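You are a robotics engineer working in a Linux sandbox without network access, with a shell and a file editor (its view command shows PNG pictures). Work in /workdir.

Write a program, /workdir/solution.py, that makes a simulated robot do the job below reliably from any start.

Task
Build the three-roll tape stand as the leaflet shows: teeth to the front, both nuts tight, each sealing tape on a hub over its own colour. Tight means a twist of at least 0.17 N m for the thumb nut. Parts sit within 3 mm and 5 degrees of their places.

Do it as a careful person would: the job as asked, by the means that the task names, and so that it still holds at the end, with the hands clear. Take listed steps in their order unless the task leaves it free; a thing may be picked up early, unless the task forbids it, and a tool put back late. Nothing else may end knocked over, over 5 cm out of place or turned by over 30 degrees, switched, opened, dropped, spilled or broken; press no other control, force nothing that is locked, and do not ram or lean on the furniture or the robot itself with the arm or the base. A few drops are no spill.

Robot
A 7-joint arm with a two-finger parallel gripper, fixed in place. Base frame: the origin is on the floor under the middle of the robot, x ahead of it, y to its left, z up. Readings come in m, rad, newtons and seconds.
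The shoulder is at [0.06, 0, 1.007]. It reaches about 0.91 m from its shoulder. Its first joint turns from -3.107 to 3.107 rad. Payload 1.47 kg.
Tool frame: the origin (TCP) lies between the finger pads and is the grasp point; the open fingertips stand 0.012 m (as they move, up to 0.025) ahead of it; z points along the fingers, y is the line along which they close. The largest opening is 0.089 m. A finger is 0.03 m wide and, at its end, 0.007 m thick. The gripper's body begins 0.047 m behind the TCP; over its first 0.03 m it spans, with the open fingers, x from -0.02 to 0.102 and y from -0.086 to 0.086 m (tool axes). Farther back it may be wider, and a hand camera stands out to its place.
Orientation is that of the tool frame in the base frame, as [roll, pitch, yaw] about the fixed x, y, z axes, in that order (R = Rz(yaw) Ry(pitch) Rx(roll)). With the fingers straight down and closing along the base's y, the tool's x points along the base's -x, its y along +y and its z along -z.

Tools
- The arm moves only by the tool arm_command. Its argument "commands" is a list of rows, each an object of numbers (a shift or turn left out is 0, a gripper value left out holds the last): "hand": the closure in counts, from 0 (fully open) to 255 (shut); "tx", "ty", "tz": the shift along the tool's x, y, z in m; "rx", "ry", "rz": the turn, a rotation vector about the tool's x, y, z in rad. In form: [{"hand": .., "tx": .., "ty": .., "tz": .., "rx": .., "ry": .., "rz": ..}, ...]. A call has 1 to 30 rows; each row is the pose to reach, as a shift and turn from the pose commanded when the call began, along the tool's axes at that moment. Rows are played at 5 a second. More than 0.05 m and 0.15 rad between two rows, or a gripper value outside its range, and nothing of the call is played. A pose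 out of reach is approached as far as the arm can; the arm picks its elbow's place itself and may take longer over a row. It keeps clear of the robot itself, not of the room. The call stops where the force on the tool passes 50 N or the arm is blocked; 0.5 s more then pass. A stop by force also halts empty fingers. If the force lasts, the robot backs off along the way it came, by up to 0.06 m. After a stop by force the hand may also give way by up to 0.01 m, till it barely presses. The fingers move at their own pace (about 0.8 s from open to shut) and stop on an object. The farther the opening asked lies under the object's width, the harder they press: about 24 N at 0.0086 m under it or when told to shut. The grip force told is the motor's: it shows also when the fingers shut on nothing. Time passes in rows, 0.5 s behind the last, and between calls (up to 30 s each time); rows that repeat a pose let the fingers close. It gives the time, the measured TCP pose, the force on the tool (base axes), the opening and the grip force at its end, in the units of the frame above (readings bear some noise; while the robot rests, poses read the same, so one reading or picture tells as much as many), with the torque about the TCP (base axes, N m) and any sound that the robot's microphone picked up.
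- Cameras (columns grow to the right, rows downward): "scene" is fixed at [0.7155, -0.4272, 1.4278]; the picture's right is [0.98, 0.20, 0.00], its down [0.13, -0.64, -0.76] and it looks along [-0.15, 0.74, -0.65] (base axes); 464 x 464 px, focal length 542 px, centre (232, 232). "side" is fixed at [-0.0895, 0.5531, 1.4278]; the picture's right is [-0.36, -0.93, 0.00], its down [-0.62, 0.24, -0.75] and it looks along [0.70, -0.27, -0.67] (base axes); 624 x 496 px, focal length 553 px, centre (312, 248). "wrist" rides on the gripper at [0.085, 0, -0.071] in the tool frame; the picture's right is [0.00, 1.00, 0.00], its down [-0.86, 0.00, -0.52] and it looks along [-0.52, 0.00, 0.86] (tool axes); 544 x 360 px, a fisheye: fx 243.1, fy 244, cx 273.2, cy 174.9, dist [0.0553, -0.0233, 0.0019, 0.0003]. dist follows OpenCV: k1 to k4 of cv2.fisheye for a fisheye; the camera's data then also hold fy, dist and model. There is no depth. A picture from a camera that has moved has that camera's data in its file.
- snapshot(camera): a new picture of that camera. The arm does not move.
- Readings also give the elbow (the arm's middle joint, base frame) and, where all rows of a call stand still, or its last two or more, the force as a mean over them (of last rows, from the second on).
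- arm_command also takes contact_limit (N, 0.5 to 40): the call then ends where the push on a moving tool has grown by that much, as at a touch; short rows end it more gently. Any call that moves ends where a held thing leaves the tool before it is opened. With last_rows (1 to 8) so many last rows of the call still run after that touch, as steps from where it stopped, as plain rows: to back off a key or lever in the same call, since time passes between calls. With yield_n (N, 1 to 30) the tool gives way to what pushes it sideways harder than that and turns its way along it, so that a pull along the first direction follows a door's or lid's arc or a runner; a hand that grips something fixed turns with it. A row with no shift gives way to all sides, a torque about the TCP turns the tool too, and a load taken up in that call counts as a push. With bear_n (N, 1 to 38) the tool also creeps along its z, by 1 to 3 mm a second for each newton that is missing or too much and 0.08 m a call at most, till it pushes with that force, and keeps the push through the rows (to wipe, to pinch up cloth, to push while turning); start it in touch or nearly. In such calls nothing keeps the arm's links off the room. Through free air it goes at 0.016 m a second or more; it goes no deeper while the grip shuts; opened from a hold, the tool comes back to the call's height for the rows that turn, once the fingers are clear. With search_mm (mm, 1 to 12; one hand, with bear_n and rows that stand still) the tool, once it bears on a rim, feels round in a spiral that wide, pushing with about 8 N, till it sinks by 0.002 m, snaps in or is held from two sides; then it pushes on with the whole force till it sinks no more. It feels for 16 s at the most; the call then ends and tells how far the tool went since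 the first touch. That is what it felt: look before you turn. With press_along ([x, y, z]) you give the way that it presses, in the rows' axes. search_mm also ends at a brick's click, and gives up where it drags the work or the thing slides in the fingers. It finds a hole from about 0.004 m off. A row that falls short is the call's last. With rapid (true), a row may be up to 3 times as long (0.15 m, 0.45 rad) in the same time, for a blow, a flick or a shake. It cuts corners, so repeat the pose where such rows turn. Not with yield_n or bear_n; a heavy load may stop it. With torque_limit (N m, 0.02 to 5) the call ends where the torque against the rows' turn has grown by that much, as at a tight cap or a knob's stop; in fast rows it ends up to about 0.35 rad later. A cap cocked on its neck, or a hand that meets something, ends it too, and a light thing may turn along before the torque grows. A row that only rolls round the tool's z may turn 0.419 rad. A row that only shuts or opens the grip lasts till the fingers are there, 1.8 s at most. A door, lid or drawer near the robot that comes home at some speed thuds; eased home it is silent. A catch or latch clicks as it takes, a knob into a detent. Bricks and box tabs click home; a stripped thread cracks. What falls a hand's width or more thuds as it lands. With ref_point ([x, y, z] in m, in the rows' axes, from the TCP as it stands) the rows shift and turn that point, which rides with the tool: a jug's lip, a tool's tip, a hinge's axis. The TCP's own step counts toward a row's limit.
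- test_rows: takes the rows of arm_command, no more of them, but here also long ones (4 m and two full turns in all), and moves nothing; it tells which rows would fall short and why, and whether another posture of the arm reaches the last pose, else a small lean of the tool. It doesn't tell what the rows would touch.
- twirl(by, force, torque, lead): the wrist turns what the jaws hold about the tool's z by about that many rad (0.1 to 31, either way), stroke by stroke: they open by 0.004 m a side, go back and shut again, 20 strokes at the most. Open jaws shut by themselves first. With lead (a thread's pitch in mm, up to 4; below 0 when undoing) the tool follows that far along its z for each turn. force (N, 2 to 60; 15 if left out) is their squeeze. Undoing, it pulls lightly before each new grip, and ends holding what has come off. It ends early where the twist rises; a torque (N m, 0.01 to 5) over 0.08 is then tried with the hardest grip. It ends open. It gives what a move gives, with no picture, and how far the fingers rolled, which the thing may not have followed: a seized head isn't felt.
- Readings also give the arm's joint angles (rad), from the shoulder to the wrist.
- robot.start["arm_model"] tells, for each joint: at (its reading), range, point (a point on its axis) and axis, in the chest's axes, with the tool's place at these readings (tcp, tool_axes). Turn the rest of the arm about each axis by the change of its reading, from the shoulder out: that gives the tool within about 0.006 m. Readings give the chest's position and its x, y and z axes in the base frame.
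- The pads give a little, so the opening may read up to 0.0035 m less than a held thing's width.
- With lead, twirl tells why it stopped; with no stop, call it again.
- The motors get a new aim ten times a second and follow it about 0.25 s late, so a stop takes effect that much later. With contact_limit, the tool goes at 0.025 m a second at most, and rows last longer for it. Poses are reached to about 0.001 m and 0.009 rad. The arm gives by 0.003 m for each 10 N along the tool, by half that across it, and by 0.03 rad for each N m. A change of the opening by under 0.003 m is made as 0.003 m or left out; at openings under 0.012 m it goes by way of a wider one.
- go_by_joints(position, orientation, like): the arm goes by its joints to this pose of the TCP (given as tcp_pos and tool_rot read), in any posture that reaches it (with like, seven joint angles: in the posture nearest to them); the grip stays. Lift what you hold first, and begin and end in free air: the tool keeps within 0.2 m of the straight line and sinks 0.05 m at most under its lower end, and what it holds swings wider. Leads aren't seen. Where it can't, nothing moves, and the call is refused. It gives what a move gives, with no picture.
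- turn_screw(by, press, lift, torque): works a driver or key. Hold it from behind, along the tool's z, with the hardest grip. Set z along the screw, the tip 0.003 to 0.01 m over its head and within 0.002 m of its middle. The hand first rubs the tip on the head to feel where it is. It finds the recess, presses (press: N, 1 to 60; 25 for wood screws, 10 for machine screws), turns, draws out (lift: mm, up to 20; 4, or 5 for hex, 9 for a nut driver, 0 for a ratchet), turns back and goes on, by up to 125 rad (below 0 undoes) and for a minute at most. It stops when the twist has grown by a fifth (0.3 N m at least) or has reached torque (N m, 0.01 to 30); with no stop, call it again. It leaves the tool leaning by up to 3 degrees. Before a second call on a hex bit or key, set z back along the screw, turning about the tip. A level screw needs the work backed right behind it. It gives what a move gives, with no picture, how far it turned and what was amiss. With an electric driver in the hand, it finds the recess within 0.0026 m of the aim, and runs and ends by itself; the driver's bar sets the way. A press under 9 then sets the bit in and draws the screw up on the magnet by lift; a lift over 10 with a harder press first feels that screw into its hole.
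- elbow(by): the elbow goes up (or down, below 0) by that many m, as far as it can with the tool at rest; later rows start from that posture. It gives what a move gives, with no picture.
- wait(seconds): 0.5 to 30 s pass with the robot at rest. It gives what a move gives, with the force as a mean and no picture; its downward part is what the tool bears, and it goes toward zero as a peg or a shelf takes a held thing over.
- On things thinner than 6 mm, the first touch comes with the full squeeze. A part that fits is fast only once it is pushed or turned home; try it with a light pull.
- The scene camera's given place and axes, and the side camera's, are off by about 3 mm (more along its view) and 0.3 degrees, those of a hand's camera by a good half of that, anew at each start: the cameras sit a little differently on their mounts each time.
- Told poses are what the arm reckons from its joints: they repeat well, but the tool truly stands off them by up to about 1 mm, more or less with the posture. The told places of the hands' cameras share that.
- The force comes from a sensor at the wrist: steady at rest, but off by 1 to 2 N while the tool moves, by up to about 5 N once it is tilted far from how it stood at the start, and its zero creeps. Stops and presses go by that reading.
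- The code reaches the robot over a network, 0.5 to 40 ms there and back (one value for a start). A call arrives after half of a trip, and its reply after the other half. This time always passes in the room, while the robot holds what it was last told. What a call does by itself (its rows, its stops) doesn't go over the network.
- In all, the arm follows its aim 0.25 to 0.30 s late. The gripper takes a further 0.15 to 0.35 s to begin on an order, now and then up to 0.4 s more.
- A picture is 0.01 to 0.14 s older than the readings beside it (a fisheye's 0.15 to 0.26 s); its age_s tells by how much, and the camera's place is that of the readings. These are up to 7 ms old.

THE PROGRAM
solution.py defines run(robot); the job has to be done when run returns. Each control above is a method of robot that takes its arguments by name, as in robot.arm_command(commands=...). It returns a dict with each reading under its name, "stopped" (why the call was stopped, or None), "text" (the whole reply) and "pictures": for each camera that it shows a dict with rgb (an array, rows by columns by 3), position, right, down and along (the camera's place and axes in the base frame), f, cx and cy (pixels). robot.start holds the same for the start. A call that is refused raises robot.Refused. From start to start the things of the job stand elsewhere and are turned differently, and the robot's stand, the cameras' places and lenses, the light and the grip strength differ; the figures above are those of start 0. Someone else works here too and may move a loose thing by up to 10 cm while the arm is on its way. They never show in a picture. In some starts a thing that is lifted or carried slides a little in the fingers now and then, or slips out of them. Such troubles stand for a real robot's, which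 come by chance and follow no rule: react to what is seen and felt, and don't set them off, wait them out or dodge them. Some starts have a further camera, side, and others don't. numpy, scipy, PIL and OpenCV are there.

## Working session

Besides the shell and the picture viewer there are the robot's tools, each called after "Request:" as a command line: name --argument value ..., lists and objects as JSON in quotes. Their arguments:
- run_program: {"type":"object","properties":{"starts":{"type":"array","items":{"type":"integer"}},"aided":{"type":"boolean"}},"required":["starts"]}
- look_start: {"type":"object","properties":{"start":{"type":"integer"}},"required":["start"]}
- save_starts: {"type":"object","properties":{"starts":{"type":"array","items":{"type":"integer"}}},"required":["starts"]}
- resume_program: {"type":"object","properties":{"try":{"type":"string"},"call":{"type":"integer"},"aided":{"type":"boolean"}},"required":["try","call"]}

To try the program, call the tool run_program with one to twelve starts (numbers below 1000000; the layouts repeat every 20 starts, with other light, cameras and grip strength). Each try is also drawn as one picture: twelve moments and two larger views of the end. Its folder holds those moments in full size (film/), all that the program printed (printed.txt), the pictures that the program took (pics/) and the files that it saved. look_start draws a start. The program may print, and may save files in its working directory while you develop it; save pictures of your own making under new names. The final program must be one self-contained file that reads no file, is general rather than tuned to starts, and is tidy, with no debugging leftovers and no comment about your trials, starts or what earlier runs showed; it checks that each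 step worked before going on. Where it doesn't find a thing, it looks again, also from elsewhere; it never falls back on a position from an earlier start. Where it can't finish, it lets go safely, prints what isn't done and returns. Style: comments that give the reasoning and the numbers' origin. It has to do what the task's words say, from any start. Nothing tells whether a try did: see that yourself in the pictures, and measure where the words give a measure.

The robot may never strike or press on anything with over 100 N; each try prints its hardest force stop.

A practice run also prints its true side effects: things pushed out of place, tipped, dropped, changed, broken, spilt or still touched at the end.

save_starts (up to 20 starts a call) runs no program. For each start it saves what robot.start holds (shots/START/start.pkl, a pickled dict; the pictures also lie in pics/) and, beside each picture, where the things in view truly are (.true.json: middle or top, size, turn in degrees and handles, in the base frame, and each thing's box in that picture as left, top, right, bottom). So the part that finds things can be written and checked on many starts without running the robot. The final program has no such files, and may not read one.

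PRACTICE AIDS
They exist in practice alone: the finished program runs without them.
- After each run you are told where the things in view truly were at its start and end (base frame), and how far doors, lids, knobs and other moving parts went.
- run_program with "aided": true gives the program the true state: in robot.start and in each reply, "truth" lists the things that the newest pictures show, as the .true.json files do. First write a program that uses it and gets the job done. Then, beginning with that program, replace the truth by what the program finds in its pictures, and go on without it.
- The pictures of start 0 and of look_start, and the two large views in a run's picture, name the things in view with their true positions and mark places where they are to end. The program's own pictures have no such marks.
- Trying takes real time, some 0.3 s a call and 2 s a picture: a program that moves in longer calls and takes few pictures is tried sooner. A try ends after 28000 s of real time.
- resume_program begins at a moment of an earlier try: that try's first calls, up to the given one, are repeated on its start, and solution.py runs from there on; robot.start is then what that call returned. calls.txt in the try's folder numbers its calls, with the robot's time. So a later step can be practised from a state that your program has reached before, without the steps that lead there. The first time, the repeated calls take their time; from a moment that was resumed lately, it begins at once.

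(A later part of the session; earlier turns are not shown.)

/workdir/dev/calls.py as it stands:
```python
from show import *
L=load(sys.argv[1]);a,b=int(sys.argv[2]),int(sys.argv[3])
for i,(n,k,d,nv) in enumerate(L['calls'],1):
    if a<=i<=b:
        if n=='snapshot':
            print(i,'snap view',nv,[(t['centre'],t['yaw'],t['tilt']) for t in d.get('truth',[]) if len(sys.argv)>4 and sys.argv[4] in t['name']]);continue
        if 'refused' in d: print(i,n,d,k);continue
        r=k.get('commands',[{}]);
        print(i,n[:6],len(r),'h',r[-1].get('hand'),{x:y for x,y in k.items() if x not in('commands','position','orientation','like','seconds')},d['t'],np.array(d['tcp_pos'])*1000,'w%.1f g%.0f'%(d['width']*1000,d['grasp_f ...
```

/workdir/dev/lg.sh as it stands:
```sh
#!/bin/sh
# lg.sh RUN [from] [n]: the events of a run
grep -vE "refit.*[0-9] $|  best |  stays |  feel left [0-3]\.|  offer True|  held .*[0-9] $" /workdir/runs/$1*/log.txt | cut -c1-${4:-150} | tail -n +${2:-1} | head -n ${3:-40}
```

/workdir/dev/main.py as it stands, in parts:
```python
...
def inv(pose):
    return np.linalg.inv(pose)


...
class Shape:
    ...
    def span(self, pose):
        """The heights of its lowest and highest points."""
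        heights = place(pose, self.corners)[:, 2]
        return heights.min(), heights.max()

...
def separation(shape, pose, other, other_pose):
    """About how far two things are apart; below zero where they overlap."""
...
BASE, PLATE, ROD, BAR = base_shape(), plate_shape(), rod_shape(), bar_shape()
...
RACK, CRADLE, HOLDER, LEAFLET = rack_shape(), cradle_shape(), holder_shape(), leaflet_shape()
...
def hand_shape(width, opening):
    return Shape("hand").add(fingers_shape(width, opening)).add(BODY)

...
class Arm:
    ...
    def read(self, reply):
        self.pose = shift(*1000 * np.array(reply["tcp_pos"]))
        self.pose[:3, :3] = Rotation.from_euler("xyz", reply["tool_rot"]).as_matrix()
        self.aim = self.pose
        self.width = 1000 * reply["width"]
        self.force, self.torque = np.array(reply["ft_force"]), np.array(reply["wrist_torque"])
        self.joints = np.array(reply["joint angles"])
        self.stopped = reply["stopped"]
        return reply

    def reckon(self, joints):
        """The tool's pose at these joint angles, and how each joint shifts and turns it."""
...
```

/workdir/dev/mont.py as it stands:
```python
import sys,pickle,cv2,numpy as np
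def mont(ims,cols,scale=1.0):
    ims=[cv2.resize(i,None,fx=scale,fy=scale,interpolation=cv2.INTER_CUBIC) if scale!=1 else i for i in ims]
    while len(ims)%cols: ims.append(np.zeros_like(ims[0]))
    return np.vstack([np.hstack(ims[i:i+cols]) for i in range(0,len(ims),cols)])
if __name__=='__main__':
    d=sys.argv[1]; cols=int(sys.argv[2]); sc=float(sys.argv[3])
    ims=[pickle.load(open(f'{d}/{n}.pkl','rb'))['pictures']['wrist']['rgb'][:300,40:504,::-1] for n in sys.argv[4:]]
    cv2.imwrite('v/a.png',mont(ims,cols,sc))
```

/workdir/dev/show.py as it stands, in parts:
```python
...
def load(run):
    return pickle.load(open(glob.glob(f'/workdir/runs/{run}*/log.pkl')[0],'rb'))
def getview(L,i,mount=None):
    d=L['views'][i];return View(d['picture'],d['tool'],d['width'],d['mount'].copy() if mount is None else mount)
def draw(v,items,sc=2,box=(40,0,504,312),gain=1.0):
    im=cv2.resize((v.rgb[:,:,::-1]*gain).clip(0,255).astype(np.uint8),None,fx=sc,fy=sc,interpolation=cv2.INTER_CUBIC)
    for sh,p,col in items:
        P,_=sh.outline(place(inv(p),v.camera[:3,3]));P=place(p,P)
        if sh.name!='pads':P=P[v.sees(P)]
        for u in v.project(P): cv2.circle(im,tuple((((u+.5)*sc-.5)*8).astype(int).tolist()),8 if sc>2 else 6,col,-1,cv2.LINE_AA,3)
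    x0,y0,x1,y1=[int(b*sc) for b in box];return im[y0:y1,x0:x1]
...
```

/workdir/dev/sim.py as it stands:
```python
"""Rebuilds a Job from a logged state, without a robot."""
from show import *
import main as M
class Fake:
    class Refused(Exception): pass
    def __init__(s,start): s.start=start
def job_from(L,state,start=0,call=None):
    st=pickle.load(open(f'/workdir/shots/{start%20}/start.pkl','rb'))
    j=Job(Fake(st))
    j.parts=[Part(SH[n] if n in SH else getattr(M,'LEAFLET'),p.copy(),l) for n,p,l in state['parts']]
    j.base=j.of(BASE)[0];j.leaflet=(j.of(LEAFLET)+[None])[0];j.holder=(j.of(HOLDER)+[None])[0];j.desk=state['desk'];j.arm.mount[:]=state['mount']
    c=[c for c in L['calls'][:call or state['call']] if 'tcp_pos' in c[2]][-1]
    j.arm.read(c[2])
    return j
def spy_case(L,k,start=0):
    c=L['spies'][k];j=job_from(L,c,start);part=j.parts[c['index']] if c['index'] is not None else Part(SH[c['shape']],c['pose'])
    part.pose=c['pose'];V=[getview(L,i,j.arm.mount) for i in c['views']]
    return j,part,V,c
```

```bash
cd /workdir; sh dev/lg.sh 022_start28 7 70 170 | grep -v "ADVANCE"; echo ======; sh dev/lg.sh 022_start29 1 200 170 | grep -v ADVANCE | tail -22
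```

```text
[75 v14 192s] choose base ('cost 0.0 w29 lean 0/0 room 18.0', [629.0, 230.0, 730.0], [0.0, 0.0, 1.0])
[88 v16 199s] choose cheek plate ('cost 0.0 w12 lean 0/0 room 2.1', [664.0, 180.0, 744.0], [0.0, -0.0, 1.0])
[124 v22 216s] choose cheek plate ('cost 0.0 w12 lean 0/0 room 1.9', [644.0, 217.0, 744.0], [0.0, -0.0, 1.0])
[158 v28 231s] choose cheek plate ('cost 0.0 w12 lean 0/0 room 1.9', [624.0, 253.0, 744.0], [0.0, -0.0, 1.0])
[185 v33 243s]   feel left 9.3 calls 2 [-0.7 -0.5 -0.2]
Trying again: the arm fell short
[205 v36 260s] choose cheek plate ('cost 0.0 w12 lean 0/0 room 20.5', [604.0, 290.0, 744.0], [0.0, -0.0, 1.0])
   STOP 221 go_by_joints the held thing left the tool; the commanded pose is now the measured one
Trying again: the arm was stopped on its way: the held thing left the tool; the commanded pose is now the measured one
[237 v42 274s]   GONE cheek plate 3 0.06/0.07 [  0  -2   0 -27   1   3] err [-68. -61. 111.] tilt 90
[237 v42 277s] spy 6 r 100 cheek plate [590. 430. 747.] up [0.98, -0.18, 0.01] 0.63 err [1. 1. 0.] tilt 90
[251 v45 287s] spy 7 r 100 cheek plate [590. 430. 748.] up [0.98, -0.18, -0.01] 0.71 err [1. 1. 0.] tilt 90
[251 v45 287s] choose cheek plate None
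[251 v45 288s] choose cheek plate None
[251 v45 289s] choose cheek plate None
[251 v45 289s] choose cheek plate ('cost 0.3 w56 lean -20/60 room 5.6', [567.0, 379.0, 790.0], [0.0, -1.0, 0.0])
[294 v52 310s]   GONE cheek plate 3 0.30/0.32 [ 0  0 -1  3 16 -1] err [-19.  34.  35.] tilt 90
[294 v52 318s] spy 8 r 100 cheek plate [476. 446. 788.] up [0.21, -0.01, -0.98] 0.27 err [-90. 119.   6.] tilt 90
[310 v55 330s] spy 9 r 300 cheek plate [269. 302. 788.] up [0.19, 0.01, -0.98] 0.67 err [-297.  -32.    5.] tilt 90
[326 v58 345s] spy 10 r 100 cheek plate [174. 380. 789.] up [-0.01, 0.07, -1.0] 0.37 err [-389.   51.    6.] tilt 90
[342 v61 359s] spy 11 r 100 cheek plate [568. 379. 790.] up [0.0, -1.0, -0.0] 0.00 err [-19.  34.  35.] tilt 90
[357 v64 384s] spy 12 r 300 cheek plate [587. 347. 757.] up [0.95, -0.32, -0.01] 0.49 err [0. 2. 1.] tilt 90
[373 v67 398s] spy 13 r 100 cheek plate [588. 345. 756.] up [0.94, -0.33, -0.02] 0.66 err [1. 0. 1.] tilt 90
[373 v67 398s] choose cheek plate None
[373 v67 399s] choose cheek plate None
[373 v67 399s] choose cheek plate ('cost 0.0 w56 lean 64/-45 room 3.3', [565.0, 139.0, 790.0], [0.0, 1.0, 0.0])
[414 v74 419s]   GONE cheek plate 3 0.27/0.31 [-2  0 -1 10 33 -9] err [-20.  -4.  54.] tilt 90
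[414 v74 428s] spy 14 r 100 cheek plate [566. 139. 790.] up [-0.0, 1.0, -0.0] 0.00 err [-20.  -4.  54.] tilt 90
[429 v77 440s] spy 15 r 300 cheek plate [566. 139. 790.] up [-0.0, 1.0, -0.0] 0.00 err [-20.  -4.  54.] tilt 90
[442 v80 449s] spy 16 r 100 cheek plate [596. 134. 738.] up [-1.0, -0.0, -0.06] 0.64 err [ 2. -0.  0.] tilt 90
[442 v80 449s] choose cheek plate None
[442 v80 449s] choose cheek plate None
[442 v80 449s] choose cheek plate None
[442 v80 449s] choose cheek plate None
[442 v80 449s] choose cheek plate None
[442 v80 449s] choose cheek plate None
Trying again: the cheek plate can't be taken where it lies
[443 v80 450s] choose cheek plate None
[443 v80 451s] choose cheek plate None
[443 v80 451s] choose cheek plate None
[443 v80 451s] choose cheek plate None
[443 v80 451s] choose cheek plate None
[443 v80 451s] choose cheek plate None
Trying again: the cheek plate can't be taken where it lies
[444 v80 451s] choose cheek plate None
[444 v80 451s] choose cheek plate None
[444 v80 451s] choose cheek plate None
[444 v80 451s] choose cheek plate None
[444 v80 451s] choose cheek plate None
[444 v80 451s] choose cheek plate None
Trying again: the cheek plate can't be taken where it lies
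[445 v80 451s] choose cheek plate None
[445 v80 452s] choose cheek plate None
[445 v80 452s] choose cheek plate None
[445 v80 452s] choose cheek plate None
[445 v80 452s] choose cheek plate None
[445 v80 452s] choose cheek plate None
Trying again: the cheek plate can't be taken where it lies
======
Trying again: the sealing tape can't be taken where it lies
[536 v87 599s] choose sealing tape None
Trying again: the sealing tape can't be taken where it lies
[537 v87 602s] choose sealing tape None
Trying again: the sealing tape can't be taken where it lies
[538 v87 604s] choose sealing tape None
Trying again: the sealing tape can't be taken where it lies
[539 v87 606s] choose sealing tape None
Trying again: the sealing tape can't be taken where it lies
[540 v87 609s] choose sealing tape None
Trying again: the sealing tape can't be taken where it lies
[541 v87 611s] choose sealing tape None
Trying again: the sealing tape can't be taken where it lies
[542 v87 613s] choose sealing tape None
Trying again: the sealing tape can't be taken where it lies
[543 v87 615s] choose sealing tape None
Trying again: the sealing tape can't be taken where it lies
[544 v87 618s] choose sealing tape None
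Trying again: the sealing tape can't be taken where it lies
[545 v87 621s] choose sealing tape None
Trying again: the sealing tape can't be taken where it lies
Not done: fitting a roll of tape, fitting a roll of tape, fitting a roll of tape
```

```bash
cd /workdir && sh dev/lg.sh 022_start22 7 60 170 | grep -v "ADVANCE"; echo ======; sh dev/lg.sh 022_start30 35 50 170 | grep -v ADVANCE 
```

```text
[77 v14 212s] choose base ('cost 0.0 w29 lean 0/0 room 18.0', [577.0, 363.0, 730.0], [0.0, 0.0, 1.0])
Trying again: the arm fell short
[103 v18 222s]   GONE base 3 0.15/0.69 [  1  -2   0   2  -1 125] err [ 2.  2. -0.] tilt 0
[103 v18 224s] spy 7 r 100 base [579. 351. 729.] up [0.0, 0.0, 1.0] 0.73 err [ 1. -1. -0.] tilt 0
[103 v18 224s] spy 6 r 100 base [579. 351. 729.] up [0.0, 0.0, 1.0] 0.73 err [ 1. -1. -0.] tilt 0
[103 v18 225s] choose base ('cost 0.0 w29 lean 0/0 room 17.6', [549.0, 385.0, 729.0], [0.0, 0.0, 1.0])
Trying again: the arm fell short
[129 v22 236s] choose cheek plate ('cost 0.0 w12 lean 0/0 room 1.9', [516.0, 422.0, 743.0], [0.0, 0.0, 1.0])
[161 v28 250s] choose cheek plate ('cost 0.0 w12 lean 0/0 room 1.8', [544.0, 390.0, 743.0], [0.0, 0.0, 1.0])
[195 v34 265s] choose cheek plate ('cost 0.0 w12 lean 0/0 room 2.0', [572.0, 358.0, 744.0], [0.0, 0.0, 1.0])
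[230 v40 281s] choose cheek plate ('cost 0.0 w12 lean 0/0 room 20.3', [599.0, 327.0, 745.0], [0.0, 0.0, 1.0])
[263 v46 296s] choose guide rod ('cost 0.0 w8 lean 45/44 room 4.2', [541.0, 360.0, 781.0], [-1.0, -0.0, -0.0])
[285 v50 308s]   refit base [ 0.  0. -0.  0. -0. -0.] 0.25 WEAK err [-2. -5.  0.] tilt 0
[302 v53 317s]   GONE cheek plate 3 0.13/0.37 [ -4   1   3   4  36 -49] err [-5. -8. -1.] tilt 0
[302 v53 317s]   GONE cheek plate 3 0.16/0.54 [ -3   5   1  -2  18 -50] err [-2. -6. -1.] tilt 0
[302 v53 318s]   GONE cheek plate 3 0.17/0.51 [ -2   3   0  -9  -4 -50] err [-1. -5. -0.] tilt 0
[302 v53 318s]   GONE cheek plate 3 0.32/0.60 [ -3   1   0 -12  11 -48] err [ 1. -4.  1.] tilt 0
[302 v53 318s]   GONE base 3 0.16/0.46 [ -3   4   0  -1   0 -49] err [-2. -5.  0.] tilt 0
[302 v53 320s] spy 9 r 100 base [559. 379. 730.] up [0.0, 0.0, 1.0] 0.47 err [ 0. -1.  0.] tilt 0
[302 v53 320s] spy 8 r 100 base [559. 379. 730.] up [0.0, 0.0, 1.0] 0.47 err [ 0. -1.  0.] tilt 0
[314 v55 326s]   feel left 5.3 calls 2 [0.4 0.9 0.6]
[336 v59 335s]   GONE guide rod 3 0.32/0.48 [ -5   0  -5  -1 -61   0] err [-3.  3. -4.] tilt 12
[336 v59 335s]   GONE cheek plate 3 0.08/0.23 [ -1  -1  14 -70  33 -27] err [-3. -9. -1.] tilt 5
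[336 v59 342s] spy 10 r 100 cheek plate [520. 428. 745.] up [0.07, 0.0, 1.0] 0.52 err [ 0. -1.  1.] tilt 5
[350 v62 349s]   GONE cheek plate 3 0.16/0.58 [ -2   5   1  -6  12 -51] err [-2. -6. -1.] tilt 0
[350 v62 355s] spy 11 r 100 cheek plate [541. 370. 786.] up [-1.0, -0.08, 0.03] 0.36 err [-26. -43.  15.] tilt 0
[366 v65 367s] spy 12 r 300 cheek plate [273. 302. 811.] up [-0.19, 0.0, -0.98] 0.70 err [-249. -133.   11.] tilt 5
[382 v68 381s] spy 13 r 100 cheek plate [271. 300. 785.] up [0.01, 0.26, -0.96] 0.45 err [-254. -126.  -14.] tilt 5
[397 v71 389s]   GONE cheek plate 3 0.16/0.58 [ -2   4   0  -9  12 -50] err [-2. -4. -0.] tilt 0
[397 v71 395s] spy 14 r 100 cheek plate [547. 362. 768.] up [1.0, 0.07, 0.04] 0.33 err [-48. -19.  -2.] tilt 0
[413 v74 407s] spy 15 r 300 cheek plate [427. 146. 810.] up [-0.02, -0.18, -0.98] 0.58 err [-175. -181.   11.] tilt 0
[430 v77 422s] spy 16 r 100 cheek plate [379. 178. 817.] up [-0.02, -1.0, 0.09] 0.43 err [-214. -165.   47.] tilt 0
[459 v83 436s]   GONE guide rod 3 0.38/0.51 [ -3   0  -5  -3 -46   0] err [-3.  3. -4.] tilt 12
[459 v83 440s] spy 17 r 100 guide rod [545. 362. 785.] up [-1.0, 0.0, 0.05] 0.53 err [ 0. -0. -1.] tilt 12
[459 v83 440s] choose cheek plate ('cost 0.0 w12 lean 0/0 room 2.0', [521.0, 428.0, 743.0], [0.0, 0.0, 1.0])
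[492 v89 455s] choose cheek plate None
[492 v89 456s] choose cheek plate None
[492 v89 457s] choose cheek plate ('cost 0.0 w12 lean -15/60 room 4.0', [467.0, 298.0, 790.0], [0.0, 1.0, 0.0])
[501 v91 461s]   refit cheek plate [ 0. -0.  0. -0. -0. -0.] 0.15 WEAK err [-256. -121.  -14.] tilt 0
Trying again: the cheek plate is not where it was
[517 v94 467s] choose cheek plate None
[517 v94 468s] choose cheek plate None
[517 v94 469s] choose cheek plate ('cost 0.7 w12 lean 30/-45 room 4.9', [407.0, 238.0, 790.0], [0.0, 1.0, 0.0])
Trying again: the fingers missed the cheek plate
[543 v99 487s] spy 18 r 100 cheek plate [272. 303. 787.] up [0.01, 0.26, -0.96] 0.00 err [-254. -122.  -12.] tilt 0
[559 v102 498s] spy 19 r 300 cheek plate [272. 303. 787.] up [0.01, 0.26, -0.96] 0.00 err [-254. -122.  -12.] tilt 0
[573 v105 512s] spy 20 r 100 cheek plate [253. 318. 782.] up [-0.01, 0.17, -0.99] 0.44 err [-265. -115.  -17.] tilt 0
[573 v105 512s] choose cheek plate None
[573 v105 512s] choose cheek plate None
======
[371 v63 401s] choose thumb nut ('cost 0.0 w24 lean 0/0 room 3.5', [465.0, 196.0, 809.0], [0.0, 0.0, 1.0])
[378 v65 404s]   refit thumb nut [0. 0. 0. 0. 0. 0.] 0.02 WEAK err [-61.  20.   1.] tilt 0
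Trying again: the thumb nut is not where it was
[396 v68 411s]   GONE thumb nut 3 0.03/0.04 [2 1 0 0 2 0] err [-61.  20.   1.] tilt 0
[396 v68 413s] spy 7 r 100 thumb nut [468. 132. 737.] up [-0.18, -0.0, 0.98] 0.65 err [ 1. -0.  0.] tilt 0
[396 v68 413s] choose thumb nut None
[396 v68 414s] choose thumb nut ('cost 0.7 w24 lean -6/-15 room 0.8', [402.0, 133.0, 737.0], [0.0, 0.0, 1.0])
[439 v75 432s] choose thumb nut ('cost 0.0 w24 lean 0/0 room 4.2', [465.0, 197.0, 808.0], [0.0, 0.0, 1.0])
[465 v80 444s]   feel left 9.2 calls 2 [-0.2 -0.9 -0.5]
   STOP 467 arm_command stopped in row 3: it sank and bears again, or is held from two sides; the commanded pose i
[502 v83 537s]   tight True [(6.3, ''), (6.3, ''), (6.3, ''), (6.3, ''), (6.3, ''), (6.3, ''), (0.2, 'twist')] [0.18, 0.22, 0.19, 0.34, 0.43]
[503 v83 538s] choose roll hub ('cost 0.0 w31 lean 30/30 room 11.8', [593.0, 78.0, 766.0], [0.0, 0.0, 1.0])
[530 v88 552s]   feel left 14.2 calls 2 [ 0.2 -1.  -0.6]
[536 v89 556s] choose tape on its hub ('cost 0.6 w58 lean 60/-30 room 1.9', [410.0, 336.0, 790.0], [-1.0, 0.0, 0.0])
[565 v94 572s]   feel left 10.0 calls 2 [-0.2 -1.  -0.9]
[571 v95 575s] choose roll hub ('cost 0.0 w31 lean 30/30 room 10.6', [650.0, 147.0, 767.0], [0.0, 0.0, 1.0])
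[599 v100 589s]   feel left 13.7 calls 2 [-0.1 -0.5 -0.3]
[605 v101 591s] choose tape on its hub ('cost 0.0 w58 lean 60/-30 room 3.2', [443.0, 309.0, 790.0], [-1.0, 0.0, 0.0])
REFUSED go_by_joints it found no way there; nothing moved {'position': [0.5105617757825388, 0.24844020129398262, 0.8861500546958228], 'like': [0.35229055678227267, 0.3174
Trying again: the arm fell short
[647 v107 621s]   feel left 10.5 calls 2 [ 0.5 -0.9 -0.3]
[667 v110 630s]   GONE sealing tape 3 0.20/0.58 [  4   0  -8 -16   7   0] err [-4. -2.  9.] tilt 0
[667 v110 632s] spy 8 r 100 sealing tape [653. 149. 767.] up [-0.0, 0.0, 1.0] 0.57 err [-0.  0.  0.] tilt 0
[667 v110 633s] choose tape on its hub ('cost 0.0 w58 lean 60/-30 room 1.7', [444.0, 308.0, 791.0], [-1.0, 0.0, 0.0])
[701 v116 654s]   GONE tape on its hub 1 0.38/0.50 [ 2  0  0 36 -5  0] err [-1. -0.  2.] tilt 90
[715 v119 663s] choose sealing tape ('cost 0.7 w58 lean -45/45 room 1.0', [650.0, 148.0, 767.0], [0.0, 0.0, 1.0])
[758 v126 688s] choose roll hub ('cost 0.0 w31 lean 30/30 room 9.9', [650.0, 149.0, 767.0], [0.0, 0.0, 1.0])
Trying again: the arm fell short
[786 v131 703s]   feel left 55.4 calls 2 [ 0.1 -1.2  0.9]
[803 v134 710s]   GONE roll hub 3 0.06/0.07 [-1  0 -1 -6 13  0] err [ 1.  2. 39.] tilt 0
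[803 v134 712s] spy 9 r 100 roll hub [651. 150. 765.] up [-0.21, -0.0, 0.98] 0.63 err [ 2.  2. -2.] tilt 0
[803 v134 713s] choose roll hub None
[803 v134 719s] choose roll hub None
Trying again: the roll hub can't be taken where it lies
[804 v134 721s] choose roll hub None
[804 v134 727s] choose roll hub None
Trying again: the roll hub can't be taken where it lies
```

```bash
cd /workdir/dev && python3 calls.py 022_start22 84 89 | cut -c1-170;python3 calls.py 022_start22 110 115 | cut -c1-170; python3 calls.py 022_start28 81 86 | cut -c1-170; python3 calls.py 022_start22 254 286 base| cut -c1-190; grep -n "base" ../runs/022_start22/log.txt | sed -n 8,32p | cut -c1-100
```

```text
84 arm_co 1 h 255 {} 158.6 [577.9 342.4 773.7] w29.3 g28 [-2.3, 0.4, 1.2]   {}
85 arm_co 5 h None {} 160.2 [580.1 354.2 773. ] w33.2 g28 [2.6, -7.7, -0.1]   {}
86 arm_co 1 h 155 {} 161.9 [580.2 354.  772.8] w35.2 g0 [-0.7, -0.3, -0.1]   {}
87 arm_co 4 h None {} 163.3 [576.8 361.7 844. ] w35.2 g0 [-0.4, -0.3, 0.0]   {}
88 wait 1 h None {} 164.3 [576.7 361.7 843.6] w35.2 g0 [-0.5, 0.0, 0.2]   {}
89 arm_co 3 h None {} 165.4 [576.6 361.8 870.2] w35.2 g0 [-0.4, 0.2, -0.1]   {}
110 arm_co 1 h 255 {} 196.9 [577.7 351.8 773.3] w29.3 g28 [-2.0, 1.9, 1.6]   {}
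111 arm_co 9 h None {} 199.2 [556.9 374.5 773. ] w29.3 g28 [5.3, -9.2, 0.1]   {}
112 arm_co 1 h 155 {} 200.8 [557.1 374.5 773.1] w34.8 g0 [-0.3, 0.0, 0.1]   {}
113 arm_co 4 h None {} 202.1 [550.1 383.5 843. ] w34.8 g0 [-0.4, 0.1, -0.2]   {}
114 wait 1 h None {} 203.2 [550.1 383.4 842.6] w34.8 g0 [-0.4, 0.0, -0.1]   {}
115 arm_co 3 h None {} 204.3 [549.5 384.3 870.5] w34.8 g0 [-0.5, 0.0, 0.2]   {}
81 arm_co 7 h None {'contact_limit': 4.0} 152.2 [693.3 268.4 773. ] w34.5 g0 [0.0, -0.3, 0.1]   {}
82 arm_co 1 h 255 {} 153.3 [692.9 268.6 773.1] w29.3 g28 [-1.0, 0.1, 0.4]   {}
83 arm_co 14 h None {} 156.7 [630.9 233.  774.4] w31.2 g28 [5.4, 4.2, 0.4]   {}
84 arm_co 1 h 155 {} 158.3 [630.7 232.9 774.5] w34.5 g0 [0.0, -0.2, 0.3]   {}
85 arm_co 4 h None {} 159.7 [629.7 230.3 844. ] w34.5 g0 [0.2, -0.1, 0.0]   {}
86 wait 1 h None {} 160.7 [629.7 230.3 843.5] w34.5 g0 [0.0, -0.1, 0.1]   {}
254 wait 1 h None {} 361.3 [600.3 329.2 812.4] w12.1 g28 [-0.2, 0.3, -0.7]   {}
255 arm_co 2 h None {} 362.3 [600.5 329.3 809. ] w12.1 g28 [-0.1, 0.2, -0.7]   {}
256 arm_co 6 h None {'contact_limit': 4.0} 364.2 [600.1 328.9 798.7] w12.1 g28 [-0.2, 0.4, -0.4]  stopped in row 6: the force on the tool changed by {}
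257 arm_co 2 h None {'contact_limit': 4.0} 365.2 [600.3 329.1 798.4] w12.1 g28 [-0.6, -0.1, 2.9]   {}
258 arm_co 1 h 187 {} 366.3 [599.6 329.2 796.3] w23.1 g0 [0.0, 0.3, -0.4]   {}
259 arm_co 3 h None {} 367.5 [599.3 329.  816.4] w23.1 g0 [0.0, 0.1, -0.2]   {}
260 arm_co 3 h None {} 368.6 [599.9 329.6 846.2] w23.1 g0 [0.0, 0.4, -0.3]   {}
261 wait 1 h None {} 369.6 [599.9 329.6 846.1] w23.1 g0 [0.0, 0.4, -0.1]   {}
262 snap view 46 [([0.558, 0.375, 0.769], -49.0, 0)]
263 wait 1 h None {} 370.7 [599.9 329.6 846.1] w23.1 g0 [0.0, 0.4, -0.2]   {}
264 arm_co 3 h None {} 372.2 [600.2 329.6 871.6] w23.1 g0 [-0.1, 0.2, -0.2]   {}
265 go_by_ 1 h None {} 374.3 [457.2 359.2 872.9] w23.1 g0 [-0.1, 0.2, -0.4] [1.1, 0.5, -0.3, 1.7, -0.3, 1.2, 1.0]  {}
266 go_by_ 1 h None {} 376.5 [313.6 388.5 873.8] w23.1 g0 [-0.1, 0.5, -0.1] [1.7, 0.4, -0.5, 1.9, -0.5, 1.3, 2.3]  {}
267 arm_co 3 h 198 {} 377.6 [314.5 388.6 832.4] w20.5 g0 [0.0, 0.2, -0.2]   {}
268 wait 1 h None {} 378.6 [314.4 388.7 832.6] w20.5 g0 [-0.1, 0.3, -0.2]   {}
269 snap view 47 [([0.558, 0.375, 0.769], -49.0, 0)]
270 arm_co 3 h None {} 379.8 [313.8 387.8 795.3] w20.5 g0 [0.2, 0.3, 0.0]   {}
271 wait 1 h None {} 380.8 [313.7 387.9 795.5] w20.5 g0 [0.2, 0.3, 0.0]   {}
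272 snap view 48 [([0.558, 0.375, 0.769], -49.0, 0)]
273 arm_co 11 h None {'contact_limit': 6} 383.6 [313.9 388.1 766.4] w20.5 g0 [-0.1, 0.4, -0.1]   {}
274 arm_co 1 h 255 {} 385.0 [314.  388.2 766.6] w7.9 g28 [0.1, 0.7, 0.2]   {}
275 arm_co 5 h None {} 386.5 [313.7 388.2 780.7] w7.9 g28 [-0.1, 0.4, -0.8]   {}
276 arm_co 5 h None {} 388.1 [314.2 388.1 874.2] w7.9 g28 [-0.1, 0.2, -0.9]   {}
277 wait 1 h None {} 389.1 [314.2 388.1 873.9] w7.9 g28 [-0.3, 0.3, -0.8]   {}
278 snap view 49 [([0.558, 0.375, 0.769], -49.0, 0)]
279 wait 1 h None {} 390.1 [314.2 388.1 873.9] w7.9 g28 [-0.2, 0.2, -0.9]   {}
280 go_by_ 1 h None {} 393.6 [430.1 371.2 874.1] w7.9 g29 [-0.2, 0.4, -0.5] [0.9, 0.6, -0.1, 1.4, 0.0, 1.5, 0.1]  {}
281 go_by_ 1 h None {} 397.2 [544.9 354.1 874. ] w7.9 g28 [-0.1, 0.5, -0.7] [0.3, 0.7, 0.1, 1.4, 0.7, 1.4, -2.2]  {}
282 arm_co 3 h None {} 398.4 [544.2 353.4 847.1] w7.9 g28 [-0.2, 0.2, 1.7]   {}
283 wait 1 h None {} 399.4 [544.2 353.3 846.6] w7.9 g28 [-0.1, 0.3, 1.9]   {}
284 snap view 50 [([0.559, 0.38, 0.769], -52.0, 0)]
285 wait 1 h None {} 400.4 [544.3 353.4 846.8] w7.9 g28 [0.0, 0.4, 1.5]   {}
286 wait 1 h None {} 401.5 [544.3 353.4 846.7] w7.9 g28 [-0.1, 0.3, 1.4]   {}
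37:[103 v18 224s]   best base [579. 351. 729.] up [0.0, 0.0, 1.0] 0.73 err [ 1. -1. -0.] tilt 0
38:[103 v18 224s] spy 7 r 100 base [579. 351. 729.] up [0.0, 0.0, 1.0] 0.73 err [ 1. -1. -0.] tilt 0
39:[103 v18 224s] spy 6 r 100 base [579. 351. 729.] up [0.0, 0.0, 1.0] 0.73 err [ 1. -1. -0.] tilt 0
40:[103 v18 225s] choose base ('cost 0.0 w29 lean 0/0 room 17.6', [549.0, 385.0, 729.0], [0.0, 0.0, 
41:[107 v19 227s]   refit base [-0.  -0.1  0.4  0.   0.   0. ] 0.74 
44:[113 v19 230s] ADVANCE ['fitting a cheek plate'] ['base']
45:[129 v22 236s]   stays base 3 0.69/0.69 [0 0 0 0 0 0] err [-1. -1.  0.] tilt 0
53:[148 v26 245s]   refit base [ 0.5  0.5 -0.1  0.   0.   1.5] 0.73 
55:[152 v27 247s]   refit base [ 0.  -0.2  0.1 -0.  -0.  -0.3] 0.70 
58:[160 v28 250s]   refit base [-0.1  0.1 -0.1 -0.  -0.  -0.2] 0.65 
68:[181 v32 259s]   refit base [-0.2 -0.1  0.3  0.   0.   2.1] 0.66 
70:[185 v33 260s]   refit base [ 0.2  0.2 -0.3  0.   0.   0.2] 0.64 
73:[194 v34 264s]   refit base [ 0.1 -0.2  0.1 -0.  -0.  -0.2] 0.58 
83:[217 v38 275s]   refit base [ 0.   0.1 -0.   0.   0.   0.6] 0.64 
85:[221 v39 277s]   refit base [-0.5 -0.2  0.3 -0.  -0.  -0.2] 0.58 
88:[229 v40 280s]   refit base [ 0.2  0.2 -0.   0.   0.   0.6] 0.57 
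98:[250 v44 290s]   refit base [-0.1  0.1 -0.3 -0.  -0.  -1.9] 0.59 
100:[254 v45 292s]   refit base [-0.5 -0.3 -0.3  0.   0.   0.5] 0.56 
103:[262 v46 295s]   refit base [ 0.3 -0.   0.2 -0.  -0.  -0.8] 0.46 
113:[285 v50 308s]   refit base [ 0.  0. -0.  0. -0. -0.] 0.25 WEAK err [-2. -5.  0.] tilt 0
118:[302 v53 318s]   GONE base 3 0.16/0.46 [ -3   4   0  -1   0 -49] err [-2. -5.  0.] tilt 0
119:[302 v53 320s]   best base [559. 379. 730.] up [0.0, 0.0, 1.0] 0.47 err [ 0. -1.  0.] tilt 0
120:[302 v53 320s] spy 9 r 100 base [559. 379. 730.] up [0.0, 0.0, 1.0] 0.47 err [ 0. -1.  0.] tilt 
121:[302 v53 320s] spy 8 r 100 base [559. 379. 730.] up [0.0, 0.0, 1.0] 0.47 err [ 0. -1.  0.] tilt 
123:[307 v54 323s]   refit base [0.5 0.5 0.2 0.  0.  0.9] 0.52 
```

```bash
cd /workdir/dev && sed -n 104,116p ../runs/022_start22/log.txt | cut -c1-130; python3 - <<'E'
from sim import *
L=load('022_start22');st=[s for s in L['states'] if s['call']<=263][-1];j=job_from(L,st,22);C=L['calls']
a=j.arm
rod=[f for f in L['fits'] if f['shape']=='guide rod' and 49 in f['views']][-1]['after'];grip=inv(L['views'][49]['tool'])@rod
for i in (280,281):
    q0=np.array(C[i-2][2]['joint angles']);q1=np.array(C[i-1][2]['joint angles']);print(q0,q1,np.array(C[i-1][1]['like']))
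    for s in np.linspace(0,1,7):
        T=a.reckon(q0+s*(q1-q0))[0];print('  ',T[:3,3].round(),T[:3,2],'rod low %.0f hand low %.0f'%(ROD.span(T@grip)[0],hand_shape(8,8).span(T)[0]),'leaflet %.0f'%separation(hand_shape(8,8),T,LEAFLET,j.leaflet.pose) if j.leaflet else None)
E
python3 show.py 022_start22 2 1.3 46 50
```

```text
[262 v46 295s]   stays cheek plate 1 0.66/0.70 [  0   0   0 -11  14   1] err [-0. -0.  1.] tilt 0
[262 v46 295s] ADVANCE ['fitting a guide rod'] []
[263 v46 296s] choose guide rod ('cost 0.0 w8 lean 45/44 room 4.2', [541.0, 360.0, 781.0], [-1.0, -0.0, -0.0])
[269 v47 298s]   refit guide rod [  0.4  -1.1  -0.1 -10.4   0.    0. ] 0.57 
[272 v48 299s]   refit guide rod [ 0.6 -0.1  0.3 -0.6  0.   0. ] 0.56 
[272 v48 299s]   refit guide rod [ 0.8  0.1  0.3  0.4 -0.  -0. ] 0.59 
[273 v48 300s]   feel left 0.9 calls 1 [-0.1  0.4 -0.1]
[279 v49 303s]   held guide rod [ 0.1  0.4  0.1  3.1  0.2 -3.3] 0.54 w7.9 err [ 1. -2. -3.] tilt 10 
[285 v50 308s]   held guide rod [ 0.  0. -0.  0. -0.  0.] 0.12 w7.9 err [-1.  2. -4.] tilt 31 
[285 v50 308s]   refit base [ 0.  0. -0.  0. -0. -0.] 0.25 WEAK err [-2. -5.  0.] tilt 0
[302 v53 317s]   GONE cheek plate 3 0.13/0.37 [ -4   1   3   4  36 -49] err [-5. -8. -1.] tilt 0
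[302 v53 317s]   GONE cheek plate 3 0.16/0.54 [ -3   5   1  -2  18 -50] err [-2. -6. -1.] tilt 0
[302 v53 318s]   GONE cheek plate 3 0.17/0.51 [ -2   3   0  -9  -4 -50] err [-1. -5. -0.] tilt 0
[ 1.69  0.43 -0.44  1.92 -0.53  1.29  2.32] [ 0.86  0.62 -0.08  1.42  0.02  1.52  0.07] [ 1.03  0.57 -0.22  1.66  0.1   1.34  0.07]
   [314. 389. 874.] [ 0.49 -0.52 -0.7 ] rod low 848 hand low 845 leaflet 237
   [332. 385. 871.] [ 0.37 -0.55 -0.75] rod low 836 hand low 840 leaflet 189
   [350. 382. 868.] [ 0.24 -0.55 -0.8 ] rod low 819 hand low 836 leaflet 140
   [368. 379. 866.] [ 0.1  -0.53 -0.84] rod low 801 hand low 836 leaflet 123
   [387. 377. 865.] [-0.03 -0.48 -0.88] rod low 786 hand low 836 leaflet 128
   [407. 374. 868.] [-0.15 -0.41 -0.9 ] rod low 778 hand low 837 leaflet 124
   [430. 372. 874.] [-0.27 -0.3  -0.92] rod low 779 hand low 844 leaflet 137
[ 0.86  0.62 -0.08  1.42  0.02  1.52  0.07] [ 0.33  0.72  0.07  1.4   0.69  1.37 -2.16] [ 0.37  0.72  0.    1.4   0.73  1.39 -2.18]
   [430. 372. 874.] [-0.27 -0.3  -0.92] rod low 779 hand low 844 leaflet 137
   [440. 371. 866.] [-0.36 -0.18 -0.92] rod low 773 hand low 835 leaflet 138
   [453. 371. 862.] [-0.43 -0.05 -0.9 ] rod low 777 hand low 832 leaflet 104
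   [470. 370. 860.] [-0.47  0.1  -0.87] rod low 789 hand low 832 leaflet 112
   [491. 368. 862.] [-0.49  0.24 -0.83] rod low 808 hand low 831 leaflet 113
   [516. 363. 867.] [-0.49  0.39 -0.78] rod low 828 hand low 836 leaflet 144
   [545. 354. 874.] [-0.45  0.53 -0.72] rod low 847 hand low 846 leaflet 135
```

View /workdir/v/a.png

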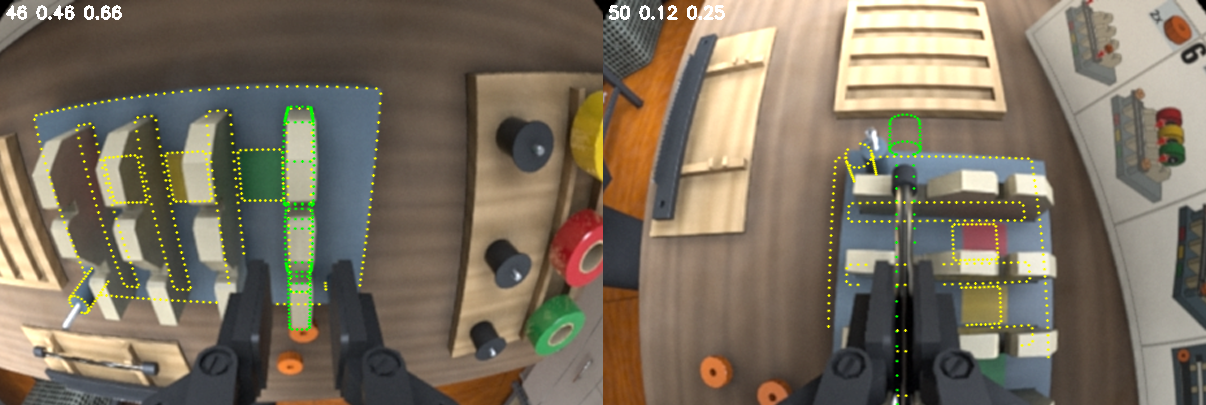

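```bash
cd /workdir/dev && python3 calls.py 022_start28 182 191 | cut -c1-200; echo; python3 calls.py 022_start30 622 634 | cut -c1-200; echo; python3 calls.py 022_start30 774 787 | cut -c1-200; sed -n '/^\[701 v116/,/^\[715 v119 663s\] choose/p' ../runs/022_start30/log.txt | cut -c1-150;  sh lg.sh 022_start29 1 200 170 | grep -v ADVANCE | grep -A12 "choose roll hub" | head -16
```

```text
182 wait 1 h None {} 268.1 [622.4 253.  811.1] w12.0 g28 [-0.1, -0.4, -0.7]   {}
183 arm_co 2 h None {} 269.2 [622.  252.6 808. ] w12.0 g28 [-0.4, -0.3, -0.7]   {}
184 arm_co 6 h None {'contact_limit': 4.0} 270.3 [622.  252.7 806. ] w12.0 g27 [-0.1, -0.1, -0.6]  stopped in row 3: the force on the tool changed by {}
185 arm_co 5 h None {'contact_limit': 4.0} 271.4 [621.9 252.4 805.2] w12.0 g28 [-0.7, -0.5, -0.2]  stopped in row 2: the force on the tool changed by {}
186 wait 1 h None {} 272.4 [622.1 252.1 804.8] w12.0 g28 [-0.1, -1.2, -0.8]   {}
187 arm_co 3 h None {'bear_n': 6, 'search_mm': 3, 'press_along': [0.009999833334166664, 0.012591691168457934, 0.9998707179664813]} 290.1 [622.2 249.8 796.9] w12.5 g28 [4.7, 9.8, 3.5]   {}
188 arm_co 1 h 187 {} 291.7 [622.1 249.8 796.9] w23.2 g0 [-0.2, -0.2, 0.3]   {}
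189 arm_co 4 h None {} 293.1 [621.2 240.5 812.5] w23.5 g0 [-0.3, 0.2, 0.3]   {}
190 wait 1 h None {} 294.1 [621.1 240.6 812.3] w23.5 g0 [-0.1, 0.2, 0.4]   {}
191 arm_co 4 h None {} 295.5 [620.9 240.7 871.6] w23.2 g0 [-0.2, -0.5, 0.2]   {}

622 wait 1 h None {} 1127.7 [637.6 134.9 870.6] w57.6 g27 [0.5, -0.4, -1.6]   {}
623 go_by_ 1 h None {} 1129.4 [574.2 192.  877.9] w57.6 g28 [0.7, -0.5, -1.0] [0.6, 0.2, -0.3, 2.5, -0.4, -0.4, 0.5]  {}
624 go_by_joints {'refused': 'it found no way there; nothing moved'} {'position': [0.5105617757825388, 0.24844020129398262, 0.8861500546958228], 'like': [0.35229055678227267, 0.31741881182056886, 0.04
625 arm_co 7 h None {} 1131.3 [510.6 248.4 886.4] w57.6 g28 [0.5, -0.8, -1.2]   {}
626 go_by_ 1 h None {} 1133.7 [446.3 305.6 894. ] w57.6 g27 [0.3, -0.6, -1.3] [0.6, 0.2, 0.1, 2.1, -0.0, 0.9, 1.4]  {}
627 arm_co 7 h None {} 1135.6 [448.2 305.  863.3] w57.6 g27 [0.5, -0.5, -1.3]   {}
628 wait 1 h None {} 1136.6 [448.1 304.9 863.3] w57.6 g27 [0.4, -0.3, -1.2]   {}
629 snap view 105 []
630 wait 1 h None {} 1137.6 [448.1 304.9 863.3] w57.6 g28 [0.3, -0.3, -1.4]   {}
631 arm_co 2 h None {} 1138.6 [448.7 304.1 849.2] w57.6 g28 [0.6, -0.6, -1.2]   {}
632 wait 1 h None {} 1139.6 [448.8 304.1 849.4] w57.6 g28 [0.5, -0.7, -1.1]   {}
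633 snap view 106 []
634 wait 1 h None {} 1140.7 [448.8 304.1 849.4] w57.6 g27 [0.5, -0.5, -1.4]   {}

774 go_by_ 1 h None {} 1323.9 [650.3 147.7 894.7] w30.2 g28 [0.7, -0.9, 0.0] [0.4, 0.8, -0.0, 1.1, -0.4, 1.5, 2.2]  {}
775 arm_co 3 h None {} 1325.0 [649.7 147.9 850.9] w30.2 g28 [0.2, -1.1, -0.2]   {}
776 wait 1 h None {} 1326.0 [649.6 148.  850.9] w30.2 g27 [0.2, -0.9, -0.2]   {}
777 snap view 130 []
778 wait 1 h None {} 1327.0 [649.6 148.  850.9] w30.2 g28 [0.1, -0.9, -0.1]   {}
779 arm_co 3 h None {} 1328.2 [649.6 149.2 835.3] w30.2 g28 [0.3, -0.6, 1.4]   {}
780 wait 1 h None {} 1329.2 [649.6 149.  835.3] w30.2 g28 [0.6, -0.8, 2.0]   {}
781 snap view 131 []
782 wait 1 h None {} 1330.2 [649.5 149.  835.3] w30.2 g28 [0.6, -1.1, 2.1]   {}
783 arm_co 2 h None {} 1331.2 [650.8 149.2 835. ] w30.2 g28 [-2.7, -2.1, 17.0]   {}
784 wait 1 h None {} 1332.2 [651.  149.3 835. ] w30.2 g28 [-2.0, -2.0, 16.8]   {}
785 arm_co 20 h None {'contact_limit': 4.0} 1333.4 [650.3 149.9 835.2] w30.2 g28 [0.3, -0.9, 1.8]  stopped in row 2: the force on the tool changed by {}
786 arm_co 20 h None {'contact_limit': 4.0} 1334.5 [650.  149.5 835.2] w30.2 g27 [0.1, -1.2, 0.9]  stopped in row 3: the force on the tool changed by {}
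787 arm_co 1 h 141 {} 1335.6 [649.2 149.5 834.8] w40.0 g0 [0.4, -1.0, -0.4]   {}
[701 v116 654s]   refit base [-0.5  0.3  0.1  0.   0.  -4.6] 0.48 
[701 v116 654s]   GONE tape on its hub 1 0.38/0.50 [ 2  0  0 36 -5  0] err [-1. -0.  2.] tilt 90
[701 v116 654s] ADVANCE ['fitting a roll of tape'] ['tape on its hub']
[715 v119 660s]   refit base [-0.8  0.4 -1.4  0.   0.   3.5] 0.42 
[715 v119 660s]   stays guide rod 3 0.40/0.42 [ 0  0 -1  3 -1  0] err [-0. -1.  0.] tilt 45
[715 v119 660s]   stays tape on its hub 3 0.33/0.44 [ 0  0  1 -7 40  0] err [-2.  1.  1.] tilt 90
[715 v119 661s]   stays sealing tape 3 0.54/0.59 [  2   0   1  -4 -16   0] err [-1. -0.  2.] tilt 90
[715 v119 661s]   best roll hub [443. 309. 794.] up [-1.0, 0.0, 0.0] 0.43 err [-1. -0.  4.] tilt 90
[715 v119 663s] choose sealing tape ('cost 0.7 w58 lean -45/45 room 1.0', [650.0, 148.0, 767.0], [0.0, 0.0, 1.0])
[436 v72 518s] choose roll hub ('cost 0.0 w31 lean 30/30 room 11.9', [727.0, 206.0, 767.0], [0.0, 0.0, 1.0])
[463 v77 531s]   feel left 12.4 calls 2 [ 0.8 -0.7  1.6]
[469 v78 533s] choose tape on its hub ('cost 0.6 w58 lean 60/-30 room 3.9', [581.0, 423.0, 789.0], [-1.0, 0.0, 0.0])
[499 v83 552s]   feel left 6.8 calls 3 [1.4 1.1 1.4]
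[504 v84 554s]   GONE tape on its hub 1 0.44/0.54 [  1   0  -2 -17 -30   0] err [-0. -1.  1.] tilt 90
[521 v87 562s] choose sealing tape None
Trying again: the sealing tape can't be taken where it lies
[522 v87 566s] choose sealing tape None
Trying again: the sealing tape can't be taken where it lies
[523 v87 568s] choose sealing tape None
Trying again: the sealing tape can't be taken where it lies
[524 v87 571s] choose sealing tape None
Trying again: the sealing tape can't be taken where it lies
```

```bash
cd /workdir/dev && python3 calls.py 022_start28 256 281 plate | sed 's/(\[0.6[0-9]*, 0.[12][0-9]*, 0.772\], 118.0, 0),* *//g' | cut -c1-170; grep "held" ../runs/022_start28/log.txt | tail -4;  python3 show.py 022_start28 3 1.0 47 48 49 69 70 71
```

```text
256 arm_co 3 h None {} 388.2 [603.2 456.9 789.3] w68.8 g0 [-0.3, 0.0, 0.3]   {}
257 wait 1 h None {} 389.2 [603.2 457.  789.6] w68.8 g0 [-0.3, 0.1, 0.2]   {}
258 snap view 47 [([0.591, 0.457, 0.747], -5.0, 90)]
259 arm_co 11 h None {'contact_limit': 6} 392.1 [602.7 457.3 761.3] w68.8 g0 [-0.3, 0.0, 0.3]   {}
260 arm_co 1 h 255 {} 393.8 [602.7 457.3 761.4] w56.0 g27 [-0.1, 0.0, 0.3]   {}
261 arm_co 4 h None {} 395.2 [603.3 457.  776.6] w56.0 g28 [0.2, 0.2, -1.1]   {}
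262 arm_co 5 h None {} 396.8 [603.  457.6 877. ] w56.0 g27 [0.1, 0.0, -0.4]   {}
263 wait 1 h None {} 397.8 [603.  457.5 876.7] w56.0 g27 [0.0, 0.0, -0.5]   {}
264 snap view 48 [([0.592, 0.458, 0.863], -6.0, 90)]
265 wait 1 h None {} 398.8 [603.  457.6 876.7] w56.0 g28 [0.0, -0.1, -0.5]   {}
266 go_by_ 1 h None {} 402.1 [568.7 417.9 886.3] w56.0 g27 [0.3, 0.3, -0.2] [0.9, 0.8, 0.0, 1.1, -0.6, 1.4, 0.0]  {}
267 go_by_ 1 h None {} 405.4 [533.8 378.8 896.9] w56.0 g27 [0.0, 0.5, -0.4] [1.0, 0.9, 0.0, 1.1, -0.9, 1.7, 2.2]  {}
268 arm_co 5 h None {} 406.9 [534.6 378.2 806.4] w56.0 g28 [-0.2, -0.2, -0.2]   {}
269 wait 1 h None {} 407.9 [534.5 378.3 806.6] w56.0 g28 [-0.2, -0.2, -0.3]   {}
270 snap view 49 [([0.543, 0.364, 0.815], 119.0, 90)]
271 wait 1 h None {} 409.0 [534.5 378.3 806.6] w56.0 g28 [-0.1, -0.1, -0.3]   {}
272 arm_co 3 h None {} 410.2 [534.3 378.2 791.7] w56.0 g28 [-0.1, 0.3, -0.3]   {}
273 arm_co 5 h None {'contact_limit': 3} 412.0 [534.4 377.8 781.6] w56.0 g28 [0.2, -0.1, 1.0]  stopped in row 5: the force on the tool changed by {}
274 arm_co 2 h None {'contact_limit': 3} 413.0 [534.4 377.9 781.6] w56.0 g28 [0.1, 0.2, 1.0]  stopped in row 2: the force on the tool changed by {}
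275 arm_co 1 h 61 {} 414.4 [534.4 377.9 781.6] w67.3 g0 [0.3, 0.2, 0.6]   {}
276 arm_co 3 h None {} 415.5 [534.2 378.  802. ] w67.3 g0 [-0.3, 0.1, 0.5]   {}
277 arm_co 3 h None {} 416.7 [534.2 378.4 831. ] w67.3 g0 [0.1, 0.0, 0.6]   {}
278 wait 1 h None {} 417.7 [534.2 378.3 830.8] w67.3 g0 [0.1, 0.0, 0.8]   {}
279 arm_co 3 h None {} 418.9 [534.1 377.6 870.8] w67.3 g0 [0.0, 0.0, 0.3]   {}
280 go_by_ 1 h None {} 420.2 [551.4 378.4 872.6] w67.3 g0 [0.5, 0.1, 1.1] [0.9, 0.9, -0.1, 1.1, -0.4, 1.5, 2.1]  {}
281 go_by_ 1 h None {} 421.3 [567.2 378.9 872. ] w67.3 g0 [0.2, -0.1, 0.2] [0.7, 0.7, -0.0, 1.3, -0.1, 1.2, 2.1]  {}
[265 v48 296s]   held cheek plate [-0.1 -0.1 -0.4 -4.6 -2.9 -1. ] 0.62 w56.0 err [ 0. -0. -0.] tilt 90 
[271 v49 301s]   held cheek plate [ 0.2 -0.8 -0.1 -8.3  7.2  1.4] 0.62 w56.0 err [ 0.  1. -0.] tilt 90 
[388 v70 407s]   held cheek plate [ 0.1 -1.4  0.3  5.8 -2.5 -3.7] 0.59 w56.5 err [ 0.  1. -0.] tilt 90 
[394 v71 411s]   held cheek plate [ 0.7  0.2  0.2 -1.8  7.6 -2.7] 0.48 w56.5 err [ 1.  1. -0.] tilt 90 
```

View /workdir/v/a.png

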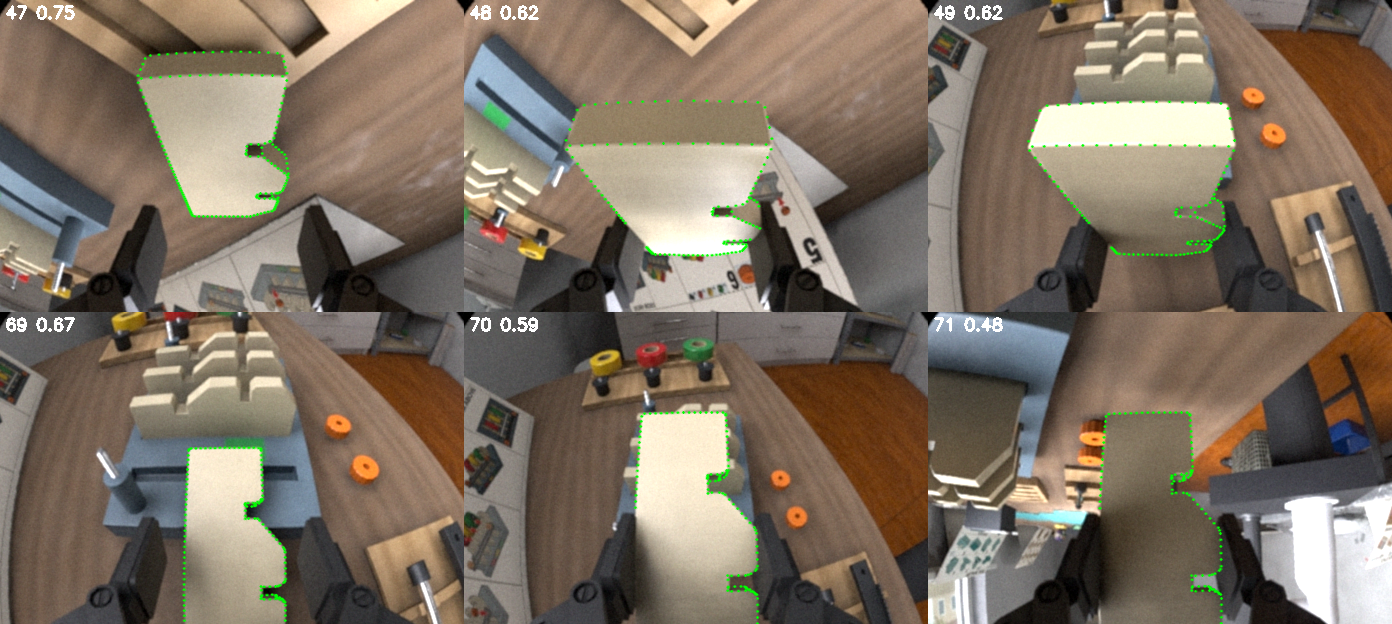

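```bash
cd /workdir/dev && python3 - <<'E'
from sim import *
L=load('022_start22');ims=[]
for k in (12,13,11):
    c=L['spies'][k];p,q=c['found']
    for i in c['views']:
        v=getview(L,i,c['mount']);ims.append(draw(v,[(PLATE,p,(0,255,0))],1.0))
cv2.imwrite('/workdir/v/a.png',mont(ims,3))
E
```

```text
(no output)
```

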